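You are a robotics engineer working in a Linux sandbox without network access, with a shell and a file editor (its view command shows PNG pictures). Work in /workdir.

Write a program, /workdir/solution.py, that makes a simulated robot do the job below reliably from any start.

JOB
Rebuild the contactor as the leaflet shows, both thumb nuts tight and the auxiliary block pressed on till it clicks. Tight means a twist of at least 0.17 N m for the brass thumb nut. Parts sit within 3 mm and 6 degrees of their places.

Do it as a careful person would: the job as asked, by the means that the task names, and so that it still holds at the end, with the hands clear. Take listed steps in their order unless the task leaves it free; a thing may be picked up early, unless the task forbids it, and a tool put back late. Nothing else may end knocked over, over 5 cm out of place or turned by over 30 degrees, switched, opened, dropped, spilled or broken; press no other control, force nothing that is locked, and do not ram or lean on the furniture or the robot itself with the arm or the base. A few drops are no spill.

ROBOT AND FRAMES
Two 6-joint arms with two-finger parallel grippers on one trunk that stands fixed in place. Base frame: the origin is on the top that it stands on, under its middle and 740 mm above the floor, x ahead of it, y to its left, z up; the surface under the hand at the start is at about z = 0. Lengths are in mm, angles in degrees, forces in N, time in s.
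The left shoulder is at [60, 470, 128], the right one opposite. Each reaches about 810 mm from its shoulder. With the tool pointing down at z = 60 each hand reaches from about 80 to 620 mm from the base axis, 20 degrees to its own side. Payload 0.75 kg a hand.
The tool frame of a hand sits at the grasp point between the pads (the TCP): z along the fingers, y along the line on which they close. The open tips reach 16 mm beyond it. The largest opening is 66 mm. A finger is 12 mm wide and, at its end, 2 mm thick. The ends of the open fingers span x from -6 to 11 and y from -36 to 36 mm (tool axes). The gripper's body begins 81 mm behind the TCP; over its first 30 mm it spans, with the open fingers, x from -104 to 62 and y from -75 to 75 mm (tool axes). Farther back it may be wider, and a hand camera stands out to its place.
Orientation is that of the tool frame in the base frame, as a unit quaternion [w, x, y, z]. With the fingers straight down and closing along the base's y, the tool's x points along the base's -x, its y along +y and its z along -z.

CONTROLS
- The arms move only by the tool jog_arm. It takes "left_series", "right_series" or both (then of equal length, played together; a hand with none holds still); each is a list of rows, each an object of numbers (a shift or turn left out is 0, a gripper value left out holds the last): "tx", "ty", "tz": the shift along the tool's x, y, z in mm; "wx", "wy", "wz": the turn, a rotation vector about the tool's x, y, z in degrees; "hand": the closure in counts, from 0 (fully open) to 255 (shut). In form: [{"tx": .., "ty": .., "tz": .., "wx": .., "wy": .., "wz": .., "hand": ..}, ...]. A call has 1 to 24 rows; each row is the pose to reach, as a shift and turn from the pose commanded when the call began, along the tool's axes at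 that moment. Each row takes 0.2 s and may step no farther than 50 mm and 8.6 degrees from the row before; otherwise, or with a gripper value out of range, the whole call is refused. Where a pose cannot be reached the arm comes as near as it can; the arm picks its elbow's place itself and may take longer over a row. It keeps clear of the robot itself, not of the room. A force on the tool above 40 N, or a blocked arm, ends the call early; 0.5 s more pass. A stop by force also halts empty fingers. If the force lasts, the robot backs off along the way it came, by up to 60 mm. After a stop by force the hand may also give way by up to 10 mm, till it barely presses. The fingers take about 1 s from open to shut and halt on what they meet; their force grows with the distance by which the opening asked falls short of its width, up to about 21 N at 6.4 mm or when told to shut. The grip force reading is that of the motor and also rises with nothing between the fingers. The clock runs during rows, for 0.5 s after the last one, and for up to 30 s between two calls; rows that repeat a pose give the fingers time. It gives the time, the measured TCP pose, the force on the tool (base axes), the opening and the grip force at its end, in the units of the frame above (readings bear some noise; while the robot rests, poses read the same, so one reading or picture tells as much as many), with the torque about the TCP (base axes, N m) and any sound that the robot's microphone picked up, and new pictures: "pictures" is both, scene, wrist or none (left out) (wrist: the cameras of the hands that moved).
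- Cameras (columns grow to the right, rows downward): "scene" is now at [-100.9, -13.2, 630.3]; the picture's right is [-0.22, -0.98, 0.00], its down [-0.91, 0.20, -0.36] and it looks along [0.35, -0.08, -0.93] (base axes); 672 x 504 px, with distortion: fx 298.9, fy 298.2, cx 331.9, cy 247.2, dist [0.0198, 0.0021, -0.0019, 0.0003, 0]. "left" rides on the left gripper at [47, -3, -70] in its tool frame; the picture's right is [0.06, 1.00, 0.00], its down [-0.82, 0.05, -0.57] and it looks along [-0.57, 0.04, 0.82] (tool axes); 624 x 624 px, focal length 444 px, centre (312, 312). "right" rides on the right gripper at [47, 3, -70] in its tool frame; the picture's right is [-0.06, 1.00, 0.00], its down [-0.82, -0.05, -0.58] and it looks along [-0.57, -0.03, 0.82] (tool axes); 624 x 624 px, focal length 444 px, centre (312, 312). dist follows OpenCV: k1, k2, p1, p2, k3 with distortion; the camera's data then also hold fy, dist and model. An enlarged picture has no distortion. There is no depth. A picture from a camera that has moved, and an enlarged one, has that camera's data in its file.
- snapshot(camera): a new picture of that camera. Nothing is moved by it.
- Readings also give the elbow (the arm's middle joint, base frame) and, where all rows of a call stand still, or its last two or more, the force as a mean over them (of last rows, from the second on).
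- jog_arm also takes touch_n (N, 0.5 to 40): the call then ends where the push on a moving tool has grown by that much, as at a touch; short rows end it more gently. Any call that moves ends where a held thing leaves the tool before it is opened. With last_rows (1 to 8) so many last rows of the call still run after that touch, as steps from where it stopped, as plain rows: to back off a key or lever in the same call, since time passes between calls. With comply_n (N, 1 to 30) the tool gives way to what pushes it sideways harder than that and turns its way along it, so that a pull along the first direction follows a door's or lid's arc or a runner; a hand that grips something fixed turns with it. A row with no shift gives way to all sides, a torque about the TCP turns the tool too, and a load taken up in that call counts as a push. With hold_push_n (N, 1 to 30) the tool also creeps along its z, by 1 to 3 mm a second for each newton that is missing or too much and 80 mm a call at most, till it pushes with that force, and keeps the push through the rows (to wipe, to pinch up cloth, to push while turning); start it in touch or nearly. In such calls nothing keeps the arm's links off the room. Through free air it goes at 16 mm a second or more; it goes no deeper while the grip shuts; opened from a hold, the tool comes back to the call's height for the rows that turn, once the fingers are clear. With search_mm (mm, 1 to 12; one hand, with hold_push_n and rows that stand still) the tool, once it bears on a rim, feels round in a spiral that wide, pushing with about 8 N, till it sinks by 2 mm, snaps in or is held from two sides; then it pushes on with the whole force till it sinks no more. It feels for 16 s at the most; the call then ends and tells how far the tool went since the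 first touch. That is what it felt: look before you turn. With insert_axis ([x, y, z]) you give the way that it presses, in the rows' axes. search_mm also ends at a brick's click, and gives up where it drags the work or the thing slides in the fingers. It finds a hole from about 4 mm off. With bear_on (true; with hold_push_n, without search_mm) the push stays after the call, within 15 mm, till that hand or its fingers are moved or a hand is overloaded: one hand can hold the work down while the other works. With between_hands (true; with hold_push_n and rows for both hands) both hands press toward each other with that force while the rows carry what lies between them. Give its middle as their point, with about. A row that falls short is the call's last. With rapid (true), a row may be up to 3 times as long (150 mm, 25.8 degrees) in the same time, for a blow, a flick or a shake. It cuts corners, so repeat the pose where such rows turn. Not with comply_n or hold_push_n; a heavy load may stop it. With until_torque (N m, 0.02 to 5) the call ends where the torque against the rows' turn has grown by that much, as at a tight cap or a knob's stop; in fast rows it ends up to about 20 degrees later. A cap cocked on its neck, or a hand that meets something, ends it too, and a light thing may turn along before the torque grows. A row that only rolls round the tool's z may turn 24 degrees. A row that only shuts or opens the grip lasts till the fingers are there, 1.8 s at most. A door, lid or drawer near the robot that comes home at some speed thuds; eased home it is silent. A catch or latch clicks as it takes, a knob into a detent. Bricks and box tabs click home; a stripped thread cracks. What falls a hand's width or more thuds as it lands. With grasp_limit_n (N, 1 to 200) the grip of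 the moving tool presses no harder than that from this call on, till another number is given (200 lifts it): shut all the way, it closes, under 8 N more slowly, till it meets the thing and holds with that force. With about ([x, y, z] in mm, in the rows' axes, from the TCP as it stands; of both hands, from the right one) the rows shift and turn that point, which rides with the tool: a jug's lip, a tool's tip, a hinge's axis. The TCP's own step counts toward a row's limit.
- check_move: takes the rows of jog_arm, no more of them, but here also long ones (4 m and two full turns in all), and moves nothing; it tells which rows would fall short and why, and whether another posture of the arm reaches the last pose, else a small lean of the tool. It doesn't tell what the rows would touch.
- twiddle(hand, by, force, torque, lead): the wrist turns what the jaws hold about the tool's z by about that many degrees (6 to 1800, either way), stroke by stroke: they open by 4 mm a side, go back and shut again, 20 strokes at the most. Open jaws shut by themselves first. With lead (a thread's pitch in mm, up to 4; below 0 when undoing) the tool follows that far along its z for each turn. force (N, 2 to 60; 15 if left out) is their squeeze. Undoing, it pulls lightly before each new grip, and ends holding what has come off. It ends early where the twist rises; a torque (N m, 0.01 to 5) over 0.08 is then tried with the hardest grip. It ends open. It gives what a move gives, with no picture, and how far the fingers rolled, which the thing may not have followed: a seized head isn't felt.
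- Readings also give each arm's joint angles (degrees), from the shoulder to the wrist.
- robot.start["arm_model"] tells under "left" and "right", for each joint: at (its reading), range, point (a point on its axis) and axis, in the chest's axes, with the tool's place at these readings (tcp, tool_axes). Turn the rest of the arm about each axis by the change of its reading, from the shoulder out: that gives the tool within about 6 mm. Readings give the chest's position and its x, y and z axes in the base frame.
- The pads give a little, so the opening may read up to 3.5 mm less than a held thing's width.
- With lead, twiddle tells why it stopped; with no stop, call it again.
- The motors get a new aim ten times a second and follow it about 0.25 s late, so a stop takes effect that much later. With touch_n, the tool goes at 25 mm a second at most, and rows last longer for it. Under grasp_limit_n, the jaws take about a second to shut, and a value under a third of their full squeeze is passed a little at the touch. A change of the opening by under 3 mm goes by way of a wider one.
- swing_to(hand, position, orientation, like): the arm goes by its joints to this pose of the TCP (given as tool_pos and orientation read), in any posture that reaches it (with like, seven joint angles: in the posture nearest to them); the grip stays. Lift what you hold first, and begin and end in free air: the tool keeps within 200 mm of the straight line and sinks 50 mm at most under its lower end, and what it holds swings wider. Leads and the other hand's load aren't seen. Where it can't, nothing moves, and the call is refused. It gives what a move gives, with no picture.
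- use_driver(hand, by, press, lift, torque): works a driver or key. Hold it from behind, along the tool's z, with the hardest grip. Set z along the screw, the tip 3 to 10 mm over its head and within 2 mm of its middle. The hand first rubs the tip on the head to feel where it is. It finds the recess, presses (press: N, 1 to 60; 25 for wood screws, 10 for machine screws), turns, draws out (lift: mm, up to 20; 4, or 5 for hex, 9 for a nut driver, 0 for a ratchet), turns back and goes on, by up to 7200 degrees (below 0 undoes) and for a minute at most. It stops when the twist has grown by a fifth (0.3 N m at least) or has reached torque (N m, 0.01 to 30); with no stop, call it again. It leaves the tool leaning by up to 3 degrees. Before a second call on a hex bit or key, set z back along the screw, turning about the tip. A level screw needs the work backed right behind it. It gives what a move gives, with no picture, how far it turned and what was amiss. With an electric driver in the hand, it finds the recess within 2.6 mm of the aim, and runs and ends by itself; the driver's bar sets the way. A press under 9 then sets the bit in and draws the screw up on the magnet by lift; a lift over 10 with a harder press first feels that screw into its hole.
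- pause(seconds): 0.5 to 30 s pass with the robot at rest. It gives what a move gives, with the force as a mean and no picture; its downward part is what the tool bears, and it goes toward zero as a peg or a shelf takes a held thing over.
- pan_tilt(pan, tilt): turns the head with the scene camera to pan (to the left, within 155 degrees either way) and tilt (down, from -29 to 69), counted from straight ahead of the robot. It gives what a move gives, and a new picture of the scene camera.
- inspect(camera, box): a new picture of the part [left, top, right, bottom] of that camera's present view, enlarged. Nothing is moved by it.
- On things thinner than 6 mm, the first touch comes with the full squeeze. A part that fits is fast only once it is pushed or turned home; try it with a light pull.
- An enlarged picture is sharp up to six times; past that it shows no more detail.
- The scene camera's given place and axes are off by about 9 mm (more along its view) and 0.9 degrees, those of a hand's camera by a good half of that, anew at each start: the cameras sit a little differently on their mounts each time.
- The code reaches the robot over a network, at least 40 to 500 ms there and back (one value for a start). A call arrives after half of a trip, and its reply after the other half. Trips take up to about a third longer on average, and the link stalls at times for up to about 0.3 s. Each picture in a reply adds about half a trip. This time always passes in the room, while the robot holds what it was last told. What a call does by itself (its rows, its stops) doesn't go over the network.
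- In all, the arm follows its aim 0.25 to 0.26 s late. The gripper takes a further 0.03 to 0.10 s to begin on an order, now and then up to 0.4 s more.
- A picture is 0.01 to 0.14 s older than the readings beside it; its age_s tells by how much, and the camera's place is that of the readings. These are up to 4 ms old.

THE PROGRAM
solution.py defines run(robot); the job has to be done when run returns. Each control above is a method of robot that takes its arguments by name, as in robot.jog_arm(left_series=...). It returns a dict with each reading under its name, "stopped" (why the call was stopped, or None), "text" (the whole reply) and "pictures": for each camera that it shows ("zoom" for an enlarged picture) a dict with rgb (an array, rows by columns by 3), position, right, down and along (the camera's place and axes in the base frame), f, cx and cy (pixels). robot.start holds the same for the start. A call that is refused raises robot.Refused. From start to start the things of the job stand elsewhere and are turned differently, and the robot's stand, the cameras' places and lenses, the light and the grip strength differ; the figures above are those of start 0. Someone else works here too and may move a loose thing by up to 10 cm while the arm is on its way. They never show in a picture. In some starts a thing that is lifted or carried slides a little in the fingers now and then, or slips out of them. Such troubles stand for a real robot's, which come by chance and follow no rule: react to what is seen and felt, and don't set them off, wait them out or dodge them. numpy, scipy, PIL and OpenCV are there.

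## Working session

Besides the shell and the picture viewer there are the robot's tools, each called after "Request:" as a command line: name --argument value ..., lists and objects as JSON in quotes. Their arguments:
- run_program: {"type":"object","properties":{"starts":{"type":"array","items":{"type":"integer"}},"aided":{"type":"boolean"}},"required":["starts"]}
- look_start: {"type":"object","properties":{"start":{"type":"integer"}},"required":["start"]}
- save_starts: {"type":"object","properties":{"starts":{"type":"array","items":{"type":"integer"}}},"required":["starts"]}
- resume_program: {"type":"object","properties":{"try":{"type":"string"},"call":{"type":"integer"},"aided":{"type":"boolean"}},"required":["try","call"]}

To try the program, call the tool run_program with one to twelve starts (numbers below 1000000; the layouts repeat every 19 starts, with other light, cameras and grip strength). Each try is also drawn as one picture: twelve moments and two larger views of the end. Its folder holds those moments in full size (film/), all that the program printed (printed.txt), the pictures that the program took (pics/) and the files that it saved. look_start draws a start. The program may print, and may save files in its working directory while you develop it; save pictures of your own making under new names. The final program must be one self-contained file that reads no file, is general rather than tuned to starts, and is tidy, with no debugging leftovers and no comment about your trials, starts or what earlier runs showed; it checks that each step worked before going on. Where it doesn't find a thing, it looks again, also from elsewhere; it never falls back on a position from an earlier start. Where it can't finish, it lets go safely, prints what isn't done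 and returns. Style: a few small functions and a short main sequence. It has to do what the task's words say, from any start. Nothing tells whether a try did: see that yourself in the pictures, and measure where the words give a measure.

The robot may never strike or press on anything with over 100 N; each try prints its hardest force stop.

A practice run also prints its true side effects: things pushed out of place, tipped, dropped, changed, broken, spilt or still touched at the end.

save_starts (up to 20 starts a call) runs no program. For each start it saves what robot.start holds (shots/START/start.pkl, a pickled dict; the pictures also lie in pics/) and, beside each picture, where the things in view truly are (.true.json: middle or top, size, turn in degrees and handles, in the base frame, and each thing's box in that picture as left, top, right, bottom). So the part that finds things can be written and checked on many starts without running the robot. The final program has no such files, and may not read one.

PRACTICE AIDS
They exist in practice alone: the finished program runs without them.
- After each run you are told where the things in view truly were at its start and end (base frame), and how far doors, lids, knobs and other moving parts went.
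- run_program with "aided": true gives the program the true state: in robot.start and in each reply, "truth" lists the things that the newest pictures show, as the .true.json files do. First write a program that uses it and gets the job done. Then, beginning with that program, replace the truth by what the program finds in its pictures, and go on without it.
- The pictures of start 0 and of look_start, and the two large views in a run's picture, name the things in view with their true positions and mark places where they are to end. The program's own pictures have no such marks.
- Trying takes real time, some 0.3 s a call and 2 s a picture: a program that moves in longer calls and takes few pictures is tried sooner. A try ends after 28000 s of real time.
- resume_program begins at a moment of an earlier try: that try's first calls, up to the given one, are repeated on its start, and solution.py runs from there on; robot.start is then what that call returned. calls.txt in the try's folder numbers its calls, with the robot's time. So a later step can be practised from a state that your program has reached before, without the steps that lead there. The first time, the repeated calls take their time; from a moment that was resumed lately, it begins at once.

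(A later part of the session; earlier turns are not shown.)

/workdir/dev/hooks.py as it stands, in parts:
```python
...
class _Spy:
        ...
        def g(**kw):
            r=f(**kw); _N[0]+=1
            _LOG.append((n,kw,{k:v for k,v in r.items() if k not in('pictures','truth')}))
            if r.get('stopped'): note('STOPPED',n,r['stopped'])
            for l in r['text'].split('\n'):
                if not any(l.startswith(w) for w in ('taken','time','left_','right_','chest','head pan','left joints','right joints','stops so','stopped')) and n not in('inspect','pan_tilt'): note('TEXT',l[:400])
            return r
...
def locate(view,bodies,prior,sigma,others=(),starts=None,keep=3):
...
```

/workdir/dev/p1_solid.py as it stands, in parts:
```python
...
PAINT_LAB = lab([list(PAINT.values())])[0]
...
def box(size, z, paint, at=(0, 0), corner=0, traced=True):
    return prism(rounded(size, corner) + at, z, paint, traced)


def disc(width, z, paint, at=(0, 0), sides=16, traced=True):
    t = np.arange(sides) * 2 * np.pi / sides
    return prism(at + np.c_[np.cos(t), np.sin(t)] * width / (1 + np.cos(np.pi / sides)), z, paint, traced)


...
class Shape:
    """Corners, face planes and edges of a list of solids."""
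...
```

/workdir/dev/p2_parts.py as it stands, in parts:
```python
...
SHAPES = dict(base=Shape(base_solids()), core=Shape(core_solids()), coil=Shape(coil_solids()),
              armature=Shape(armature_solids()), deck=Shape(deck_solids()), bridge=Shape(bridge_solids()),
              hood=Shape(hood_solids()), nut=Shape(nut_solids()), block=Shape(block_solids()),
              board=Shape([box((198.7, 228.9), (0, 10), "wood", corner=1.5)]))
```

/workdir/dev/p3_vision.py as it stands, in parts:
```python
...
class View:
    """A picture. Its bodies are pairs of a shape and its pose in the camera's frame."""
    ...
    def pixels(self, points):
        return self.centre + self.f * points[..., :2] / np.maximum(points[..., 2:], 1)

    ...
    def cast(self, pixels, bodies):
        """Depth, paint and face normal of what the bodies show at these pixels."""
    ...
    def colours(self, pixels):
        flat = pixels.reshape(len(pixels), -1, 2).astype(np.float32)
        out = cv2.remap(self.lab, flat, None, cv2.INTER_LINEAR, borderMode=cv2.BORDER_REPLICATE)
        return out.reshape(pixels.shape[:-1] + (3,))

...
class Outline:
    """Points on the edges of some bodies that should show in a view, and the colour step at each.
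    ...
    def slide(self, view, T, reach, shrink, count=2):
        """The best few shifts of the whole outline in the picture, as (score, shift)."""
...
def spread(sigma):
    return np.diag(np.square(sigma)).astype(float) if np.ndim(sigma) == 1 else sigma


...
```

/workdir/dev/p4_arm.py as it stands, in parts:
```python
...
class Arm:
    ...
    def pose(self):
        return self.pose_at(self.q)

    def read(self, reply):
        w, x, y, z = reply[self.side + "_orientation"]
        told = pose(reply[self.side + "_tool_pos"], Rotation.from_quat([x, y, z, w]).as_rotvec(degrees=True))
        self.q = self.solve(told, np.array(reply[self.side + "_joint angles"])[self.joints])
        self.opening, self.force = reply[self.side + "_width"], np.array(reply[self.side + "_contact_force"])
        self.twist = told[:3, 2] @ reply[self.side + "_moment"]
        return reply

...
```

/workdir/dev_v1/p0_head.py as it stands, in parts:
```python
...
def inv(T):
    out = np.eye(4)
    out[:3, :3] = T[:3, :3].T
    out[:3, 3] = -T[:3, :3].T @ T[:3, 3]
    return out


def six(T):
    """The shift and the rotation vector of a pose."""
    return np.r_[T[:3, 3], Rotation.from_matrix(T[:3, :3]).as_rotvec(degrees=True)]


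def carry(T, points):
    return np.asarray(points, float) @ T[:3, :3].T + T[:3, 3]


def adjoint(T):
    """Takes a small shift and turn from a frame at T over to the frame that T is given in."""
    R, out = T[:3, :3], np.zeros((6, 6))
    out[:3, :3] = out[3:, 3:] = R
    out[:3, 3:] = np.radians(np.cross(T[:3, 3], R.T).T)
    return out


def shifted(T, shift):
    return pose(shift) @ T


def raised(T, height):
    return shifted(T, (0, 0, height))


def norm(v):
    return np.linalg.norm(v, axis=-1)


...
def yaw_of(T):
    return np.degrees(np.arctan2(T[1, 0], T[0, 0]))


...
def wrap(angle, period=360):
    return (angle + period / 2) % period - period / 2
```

View /tmp/m.png

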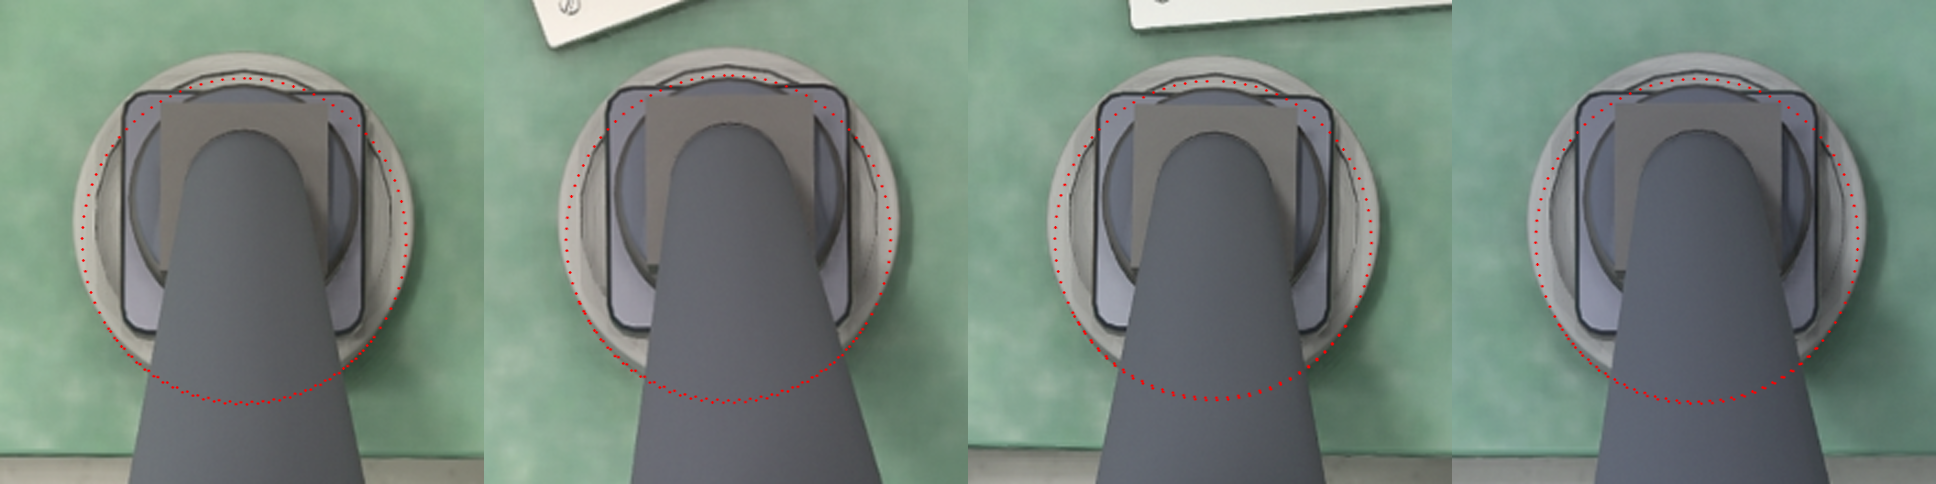

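```bash
cd /workdir; export OMP_NUM_THREADS=1 OPENBLAS_NUM_THREADS=1; cat > dev/p5_scene.py <<'E'


# ---------------------------------------------------------------- the head camera

DOWN = pose(turn=(180, 0, 0))
MAST = Shape([disc(100, (0, 40), "grey", sides=48), box((200, 80), (40, 41), "veil", (-110, 0), traced=False),
              disc(300, (-1, 0), "mat", traced=False)])


def lens(view):
    return np.array([[view.f, 0, view.centre[0]], [0, view.f, view.centre[1]], [0, 0, 1]])


def overview(robot, pan=0):
    """The table as seen straight down from the head, pieced together from enlarged pictures.
    The foot of the head's mast, at the origin, shows where the camera truly is."""
    robot.pan_tilt(pan=pan, tilt=68)
    tiles = [View(robot.inspect(camera="scene", box=[left, top, left + 184, top + 138])["pictures"]["zoom"])
             for top in (128, 262) for left in (64, 244, 424)]
    eye = pose(tiles[0].told[:3, 3], (0, 0, -90)) @ DOWN
    picture = dict(rgb=np.zeros((680, 1360, 3), np.uint8), f=900, cx=680, cy=660 + 1.43 * (eye[0, 3] + 98),
                   position=eye[:3, 3], right=eye[:3, 0], down=eye[:3, 1], along=eye[:3, 2])
    for tile in tiles:
        warp = lens(View(picture)) @ eye[:3, :3].T @ tile.told[:3, :3] @ np.linalg.inv(lens(tile))
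        cv2.warpPerspective(cv2.GaussianBlur(tile.rgb, (0, 0), 0.5), warp, (1360, 680), picture["rgb"],
                            cv2.INTER_LINEAR, cv2.BORDER_TRANSPARENT)
    view = View(picture)
    starts = [inv(raised(eye, z)) for z in (-24, -12, 0, 12, 24)]
    T, _, quality = locate(view, [(MAST, np.eye(4))], inv(eye), [12, 12, 12, 0.01, 0.01, 0.01], starts=starts)
    view.eye = inv(T) if quality > 0.4 else eye
    view.q = quality
    return view


def search(view, shape, rest=np.eye(4), turns=range(0, 180, 12), count=6):
    """The likeliest places of a shape that lies on the table in a certain way: (quality, pose), best first."""
    size, hits, found = norm(shape.high - shape.low), [], []
    for place in [(x, y, 5) for x in (-10, 130, 270) for y in range(-350, 351, 140)]:
        for turn in turns:
            T = inv(view.eye) @ pose(place, (0, 0, turn)) @ rest
            outline = Outline(view, [(shape, np.eye(4))], T, step=3 + size / 12)
            hits += [(score, shifted(T, (*shift * T[2, 3] / view.f, 0)))
                     for score, shift in outline.slide(view, T, 104, 3 if size < 60 else 4, 2)]
    for _, T in sorted(hits, key=lambda hit: -hit[0]):
        if len(found) < count and all(norm(T[:3, 3] - other[1][:3, 3]) > 15 for other in found):
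            over = adjoint(inv(rest))
            found.append(locate(view, [(shape, np.eye(4))], T, over @ spread([3, 3, 6, 0.7, 0.7, 6]) @ over.T, keep=1)[::-2])
    return sorted(((quality, view.eye @ T) for quality, T in found), key=lambda hit: -hit[0])
E
cat > dev/test_survey.py <<'E'
import sys,pickle,glob,time
for f in sorted(glob.glob('/workdir/dev/p[01235]_*.py')): exec(open(f).read())
np.set_printoptions(suppress=True,linewidth=200,precision=1)
def truth_bodies(truth):
    out=[]
    for t in truth:
        for key,kind in (('board','board'),('base','base'),('core','core'),('coil','coil'),('armature','armature'),('deck','deck'),('hood','hood'),('bridge','bridge'),('nut','nut'),('auxiliary','block')):
            if key in t['name']: out.append((kind,pose(t['centre'][:2]+[t['foot_top_z'][0]],(0,0,t['yaw'])))); break
    return out
class Fake:
    def __init__(s,D): s.t=list(D['tiles'])
    def pan_tilt(s,**k): pass
    def inspect(s,**k): return dict(pictures=dict(zoom=s.t.pop(0)))
if __name__=='__main__':
  for d in sorted(glob.glob('/workdir/runs/023_*'))[int(sys.argv[1])::2]:
    D=pickle.load(open(d+'/tiles.pkl','rb')); v=overview(Fake(D)); B=truth_bodies(D['truth']); t0=time.time(); line=''
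    for kind in ('base','core','coil','armature','deck','bridge','hood','nut','block'):
        res=search(v,SHAPES[kind],turns=[0] if kind=='nut' else range(0,180,12)); true=[T for k,T in B if k==kind]; good=[];bad=[0]
        for q,T in res:
            e=min((six(inv(G)@T) for G in true),key=lambda e:norm(e[:2]))
            if norm(e[:2])<15: good.append((q,e))
            else: bad.append(q)
        line+=' %s %s/%.2f(%.0f,%.0f)%s'%(kind[:4],'%.2f'%min(g[0] for g in good) if good else 'NONE',max(bad),max([norm(g[1][:2]) for g in good]+[0]),max([abs(g[1][2]) for g in good]+[0]),'' if len(good)==len(true) else 'MISS')
    print(d[-7:],'%.2f'%v.q,line,'%.0fs'%(time.time()-t0),flush=True)
E
(python3 dev/test_survey.py 0 > /tmp/a0.txt 2>&1 &  python3 dev/test_survey.py 1 > /tmp/a1.txt 2>&1; wait); cat /tmp/a0.txt /tmp/a1.txt
```

```text
_start0 0.97  base 0.19/0.32(12,5)MISS core 0.91/0.44(1,2) coil 0.89/0.34(1,3) arma 0.31/0.43(8,4)MISS deck 0.78/0.45(2,2) brid 0.89/0.37(3,6) hood 0.88/0.46(2,6) nut 0.84/0.46(2,3) bloc 0.27/0.38(10,17)MISS 32s
start10 0.98  base 0.84/0.32(3,0) core 0.88/0.39(3,1) coil 0.90/0.37(3,2) arma 0.20/0.44(9,12)MISS deck 0.81/0.46(6,3) brid 0.87/0.36(7,6) hood 0.88/0.29(6,3) nut 0.88/0.43(7,3) bloc 0.33/0.36(14,18)MISS 31s
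start12 0.96  base 0.29/0.23(5,0) core 0.90/0.28(4,1) coil 0.83/0.38(4,0) arma 0.71/0.46(6,1) deck 0.81/0.47(1,3) brid 0.88/0.39(7,5) hood 0.86/0.51(3,4) nut 0.91/0.40(4,3) bloc 0.86/0.30(4,1) 37s
start18 0.97  base 0.89/0.21(1,0) core 0.83/0.34(2,0) coil 0.76/0.36(1,4) arma 0.23/0.44(10,11)MISS deck 0.82/0.47(3,3) brid 0.76/0.40(4,8) hood 0.86/0.59(2,2) nut 0.87/0.35(4,4) bloc 0.26/0.31(14,17)MISS 39s
_start4 0.97  base 0.21/0.22(10,8)MISS core 0.86/0.50(3,0) coil 0.75/0.41(3,5) arma 0.71/0.46(4,5) deck 0.71/0.41(5,5)MISS brid 0.77/0.42(5,8) hood 0.82/0.43(3,1) nut 0.85/0.43(6,3) bloc 0.29/0.29(7,2)MISS 38s
_start1 0.96  base 0.11/0.30(12,1)MISS core 0.88/0.35(3,1) coil 0.85/0.36(3,1) arma 0.66/0.47(3,0) deck 0.83/0.47(2,2) brid 0.90/0.45(5,4) hood 0.85/0.65(3,3) nut 0.88/0.46(3,2) bloc 0.28/0.32(14,3)MISS 33s
start11 0.97  base 0.86/0.28(1,1) core 0.91/0.40(1,3) coil 0.74/0.43(1,5) arma 0.76/0.36(1,3) deck 0.73/0.42(1,5) brid 0.83/0.47(2,8) hood 0.42/0.45(2,1) nut 0.87/0.40(3,2) bloc 0.26/0.31(3,5)MISS 32s
start15 0.97  base 0.82/0.26(0,1) core 0.83/0.50(1,1) coil 0.81/0.33(2,6) arma 0.55/0.37(1,4) deck 0.75/0.42(2,3) brid 0.89/0.43(5,8) hood 0.60/0.49(4,6)MISS nut 0.90/0.43(3,6) bloc 0.81/0.34(0,1) 38s
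_start2 0.98  base 0.39/0.22(2,2) core 0.89/0.33(2,1) coil 0.77/0.38(1,4) arma 0.61/0.44(2,5) deck 0.78/0.44(1,0) brid 0.84/0.37(3,6) hood 0.84/0.49(1,3) nut 0.86/0.39(2,5) bloc 0.85/0.31(1,0) 41s
_start6 0.96  base 0.20/0.26(11,15)MISS core 0.88/0.32(2,4) coil 0.78/0.41(2,0) arma 0.28/0.33(7,5)MISS deck 0.73/0.19(2,4) brid 0.68/0.45(7,5) hood 0.58/0.43(4,9)MISS nut 0.84/0.45(3,7) bloc 0.83/0.33(2,5) 39s
```

```bash
cd /workdir; export OMP_NUM_THREADS=1 OPENBLAS_NUM_THREADS=1; python3 - <<'E'
p=open('dev/p5_scene.py').read()
a=p.index('    for _, T in sorted(hits')
p=p[:a]+'''    doubt = adjoint(inv(rest)) @ spread([6, 6, 6, 0.7, 0.7, 5]) @ adjoint(inv(rest)).T
    for _, T in distinct(hits, 15)[:count]:
        starts = [T @ inv(rest) @ pose(turn=(0, 0, turn)) @ rest for turn in (turns if len(turns) < 2 else TURNS)]
        T, _, quality = locate(view, [(shape, np.eye(4))], T, doubt, starts=starts)
        found.append((quality, view.eye @ T))
    return distinct(found, 15)


def distinct(hits, apart):
    """The best first of some (score, pose), without those that lie near a better one."""
    kept = []
    for score, T in sorted(hits, key=lambda hit: -hit[0]):
        if len(kept) < 20 and all(norm(T[:2, 3] - other[:2, 3]) > apart for _, other in kept):
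            kept.append((score, T))
    return kept
'''
p=p.replace("def lens(view)","TURNS = (-12, -6, 0, 6, 12, 84, 90, 96)\n\n\ndef lens(view)")
open('dev/p5_scene.py','w').write(p)
p=open('dev/test_survey.py').read()
p=p.replace("if norm(e[:2])<15: good","if norm(e[:2])<15 and (kind=='nut' or abs(wrap(e[5],180))<5): good")
p=p.replace("e=min((six(inv(G)@T) for G in true),key=lambda e:norm(e[:2]))","e=min((np.r_[T[:3,3]-G[:3,3],0,0,yaw_of(T)-yaw_of(G)] for G in true),key=lambda e:norm(e[:2]))")
open('dev/test_survey.py','w').write(p)
E
(python3 dev/test_survey.py 0 > /tmp/a0.txt 2>&1 &  python3 dev/test_survey.py 1 > /tmp/a1.txt 2>&1; wait); cat /tmp/a0.txt /tmp/a1.txt
```

```text
_start0 0.97  base 0.89/0.34(1,2) core 0.91/0.44(1,2) coil 0.89/0.37(0,3) arma 0.62/0.50(2,0) deck 0.77/0.28(2,2) brid 0.89/0.38(3,7) hood 0.88/0.39(2,6) nut 0.85/0.46(2,3) bloc 0.83/0.36(2,1) 41s
start10 0.98  base 0.84/0.33(3,0) core 0.87/0.39(3,1) coil 0.90/0.45(3,2) arma 0.68/0.46(5,2) deck 0.82/0.30(6,4) brid 0.87/0.46(7,7) hood 0.87/0.35(6,3) nut 0.88/0.45(7,2) bloc 0.82/0.33(8,2) 35s
start12 0.96  base 0.81/0.31(3,1) core 0.90/0.27(4,2) coil 0.83/0.38(4,0) arma 0.71/0.47(6,1) deck 0.82/0.25(1,3) brid 0.88/0.39(7,4) hood 0.86/0.35(3,4) nut 0.92/0.42(4,3) bloc 0.86/0.30(4,1) 34s
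start18 0.97  base 0.89/0.27(1,0) core 0.87/0.36(2,0) coil 0.76/0.39(2,4) arma 0.78/0.36(2,2) deck 0.82/0.46(3,3) brid 0.75/0.42(3,7) hood 0.86/0.57(2,2) nut 0.88/0.40(4,3) bloc 0.84/0.34(3,3) 34s
_start4 0.97  base 0.79/0.28(3,1) core 0.86/0.50(3,0) coil 0.75/0.42(3,5) arma 0.73/0.31(4,5) deck 0.72/0.27(5,5) brid 0.78/0.42(6,9) hood 0.86/0.41(3,1) nut 0.85/0.45(6,3) bloc 0.81/0.30(5,4) 36s
_start1 0.96  base 0.86/0.29(2,0) core 0.89/0.36(3,1) coil 0.85/0.35(3,1) arma 0.66/0.48(3,0) deck 0.83/0.30(2,2) brid 0.90/0.47(5,4) hood 0.85/0.65(3,3) nut 0.88/0.45(3,1) bloc 0.85/0.31(4,0) 41s
start11 0.97  base 0.86/0.31(1,1) core 0.91/0.51(1,3) coil 0.74/0.43(1,5) arma 0.76/0.44(1,3) deck 0.74/0.25(1,6) brid 0.83/0.47(3,9) hood 0.92/0.51(1,0) nut 0.88/0.44(2,1) bloc 0.84/0.33(2,6) 36s
start15 0.97  base 0.82/0.32(0,1) core 0.86/0.50(1,1) coil 0.81/0.39(2,6) arma 0.56/0.43(1,4) deck 0.76/0.26(2,3) brid 0.90/0.44(6,10) hood 0.87/0.50(2,4) nut 0.91/0.51(3,6) bloc 0.82/0.34(1,0) 35s
_start2 0.98  base 0.79/0.30(1,2) core 0.90/0.35(2,1) coil 0.77/0.39(1,4) arma 0.60/0.46(2,4) deck 0.77/0.45(1,0) brid 0.86/0.42(3,6) hood 0.86/0.49(1,3) nut 0.87/0.38(3,6) bloc 0.85/0.31(1,0) 36s
_start6 0.96  base 0.79/0.26(1,1) core 0.88/0.40(2,4) coil 0.78/0.47(2,0) arma 0.76/0.35(1,2) deck 0.73/0.23(2,4) brid 0.71/0.46(8,8) hood 0.84/0.44(1,9) nut 0.90/0.46(2,13) bloc 0.83/0.32(2,5) 37s
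```

```bash
cd /workdir; export OMP_NUM_THREADS=1 OPENBLAS_NUM_THREADS=1; python3 - <<'E'
p=open('dev/p5_scene.py').read()
p=p.replace("found.append((quality, view.eye @ T))","found.append((quality * min(1, (25 / tint_miss(view, shape, T)) ** 2), view.eye @ T)); LOG.append((quality,tint_miss(view,shape,T),view.eye@T))")
p=p.replace("def distinct(",'''def tint_miss(view, shape, T):
    """How far the mean tint of a shape's place in a picture is from that of its paints."""
    spots = view.pixels(carry(T, shape.corners))
    grid = np.stack(np.meshgrid(*np.linspace(spots.min(0), spots.max(0), 30).T), -1).reshape(-1, 2)
    paint = view.cast(grid, [(shape, T)])[1]
    return norm((view.colours(grid) - PAINT_LAB[paint])[paint > 0, 1:].mean(0))


LOG=[]
def distinct(''')
open('dev/p5_scene.py','w').write(p)
p=open('dev/test_survey.py').read()
p=p.replace("        line+=","        print(kind,'T',[int(d) for q,d,T in LOG if min(norm(T[:2,3]-G[:2,3]) for G in true)<15 and q>.5],'F',[(round(q,2),int(d)) for q,d,T in LOG if min(norm(T[:2,3]-G[:2,3]) for G in true)>15 and q>.38],file=sys.stderr); LOG.clear()\n        line+=")
open('dev/test_survey.py','w').write(p)
E
(python3 dev/test_survey.py 0 > /tmp/a0.txt 2>/tmp/e0.txt &  python3 dev/test_survey.py 1 > /tmp/a1.txt 2>/tmp/e1.txt; wait); cat /tmp/a0.txt /tmp/a1.txt | sed -E 's/\([0-9,]*\)//g'; for k in base core coil armature deck bridge hood nut block; do echo $k $(cat /tmp/e?.txt | grep "^$k" | sed -E 's/.*T \[([^]]*)\].*/\1/' | tr '\n' ' '); done
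```

```text
_start0 0.97  base 0.89/0.24 core 0.91/0.20 coil 0.89/0.37 arma 0.62/0.05 deck 0.77/0.26 brid 0.89/0.19 hood 0.88/0.24 nut 0.85/0.10 bloc 0.83/0.36 64s
start10 0.98  base 0.84/0.33 core 0.87/0.39 coil 0.90/0.45 arma 0.68/0.04 deck 0.82/0.29 brid 0.87/0.13 hood 0.87/0.26 nut 0.82/0.09 bloc 0.82/0.33 60s
start12 0.96  base 0.81/0.28 core 0.90/0.27 coil 0.83/0.38 arma 0.71/0.05 deck 0.82/0.20 brid 0.88/0.22 hood 0.86/0.35 nut 0.92/0.11 bloc 0.86/0.28 62s
start18 0.97  base 0.89/0.22 core 0.87/0.27 coil 0.76/0.39 arma 0.78/0.04 deck 0.82/0.46 brid 0.75/0.06 hood 0.86/0.45 nut 0.85/0.07 bloc 0.84/0.34 59s
_start4 0.97  base 0.79/0.28 core 0.86/0.50 coil 0.75/0.42 arma 0.51/0.04 deck 0.72/0.20 brid 0.35/0.06 hood 0.86/0.37 nut 0.54/0.08 bloc 0.81/0.26 57s
_start1 0.96  base 0.86/0.19 core 0.89/0.20 coil 0.85/0.35 arma 0.66/0.08 deck 0.83/0.29 brid 0.90/0.14 hood 0.85/0.65 nut 0.88/0.08 bloc 0.85/0.31 66s
start11 0.97  base 0.86/0.31 core 0.91/0.51 coil 0.74/0.43 arma 0.37/0.06 deck 0.74/0.24 brid 0.68/0.14 hood 0.92/0.51 nut 0.60/0.09 bloc 0.84/0.33 61s
start15 0.97  base 0.82/0.26 core 0.86/0.35 coil 0.81/0.39 arma 0.39/0.04 deck 0.76/0.26 brid 0.90/0.20 hood 0.87/0.35 nut 0.91/0.12 bloc 0.82/0.34 61s
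_start2 0.98  base 0.79/0.26 core 0.90/0.35 coil 0.77/0.39 arma 0.60/0.06 deck 0.77/0.45 brid 0.58/0.15 hood 0.86/0.44 nut 0.87/0.08 bloc 0.85/0.31 63s
_start6 0.96  base 0.79/0.26 core 0.88/0.32 coil 0.78/0.47 arma 0.76/0.04 deck 0.73/0.20 brid 0.28/0.08 hood 0.84/0.42 nut 0.90/0.09 bloc 0.83/0.32 59s
base 4, 4 1 8 1 2, 2 2 3 3 1 1, 1
core 9 5 19 8 4 8 4 10 8 13
coil 3 2 8 2 9 1 9 1 1 0
armature 14, 14 17, 17 21, 22 14, 14 29, 30 9, 9, 7 35 29, 30 24, 24 19
deck 8, 8 10, 10 10, 10, 10 10, 10 13, 13 7, 7 14, 14 9, 9, 9 8 9, 9
bridge 20, 17, 11 23, 20, 17 8, 22, 11 16, 18, 24 37, 27, 23 14, 14, 17 27, 26, 20 14, 21, 13 17, 16, 30 22, 21, 39
hood 9 4, 4 16 4 0 6 2 8 4 9
nut 20, 22 25, 24 8, 6 23, 25 30, 31 20, 19 28, 30 17, 18 13, 18 17, 22
block 7 3 13 2 0, 0 4 2 6 2 6, 6
```

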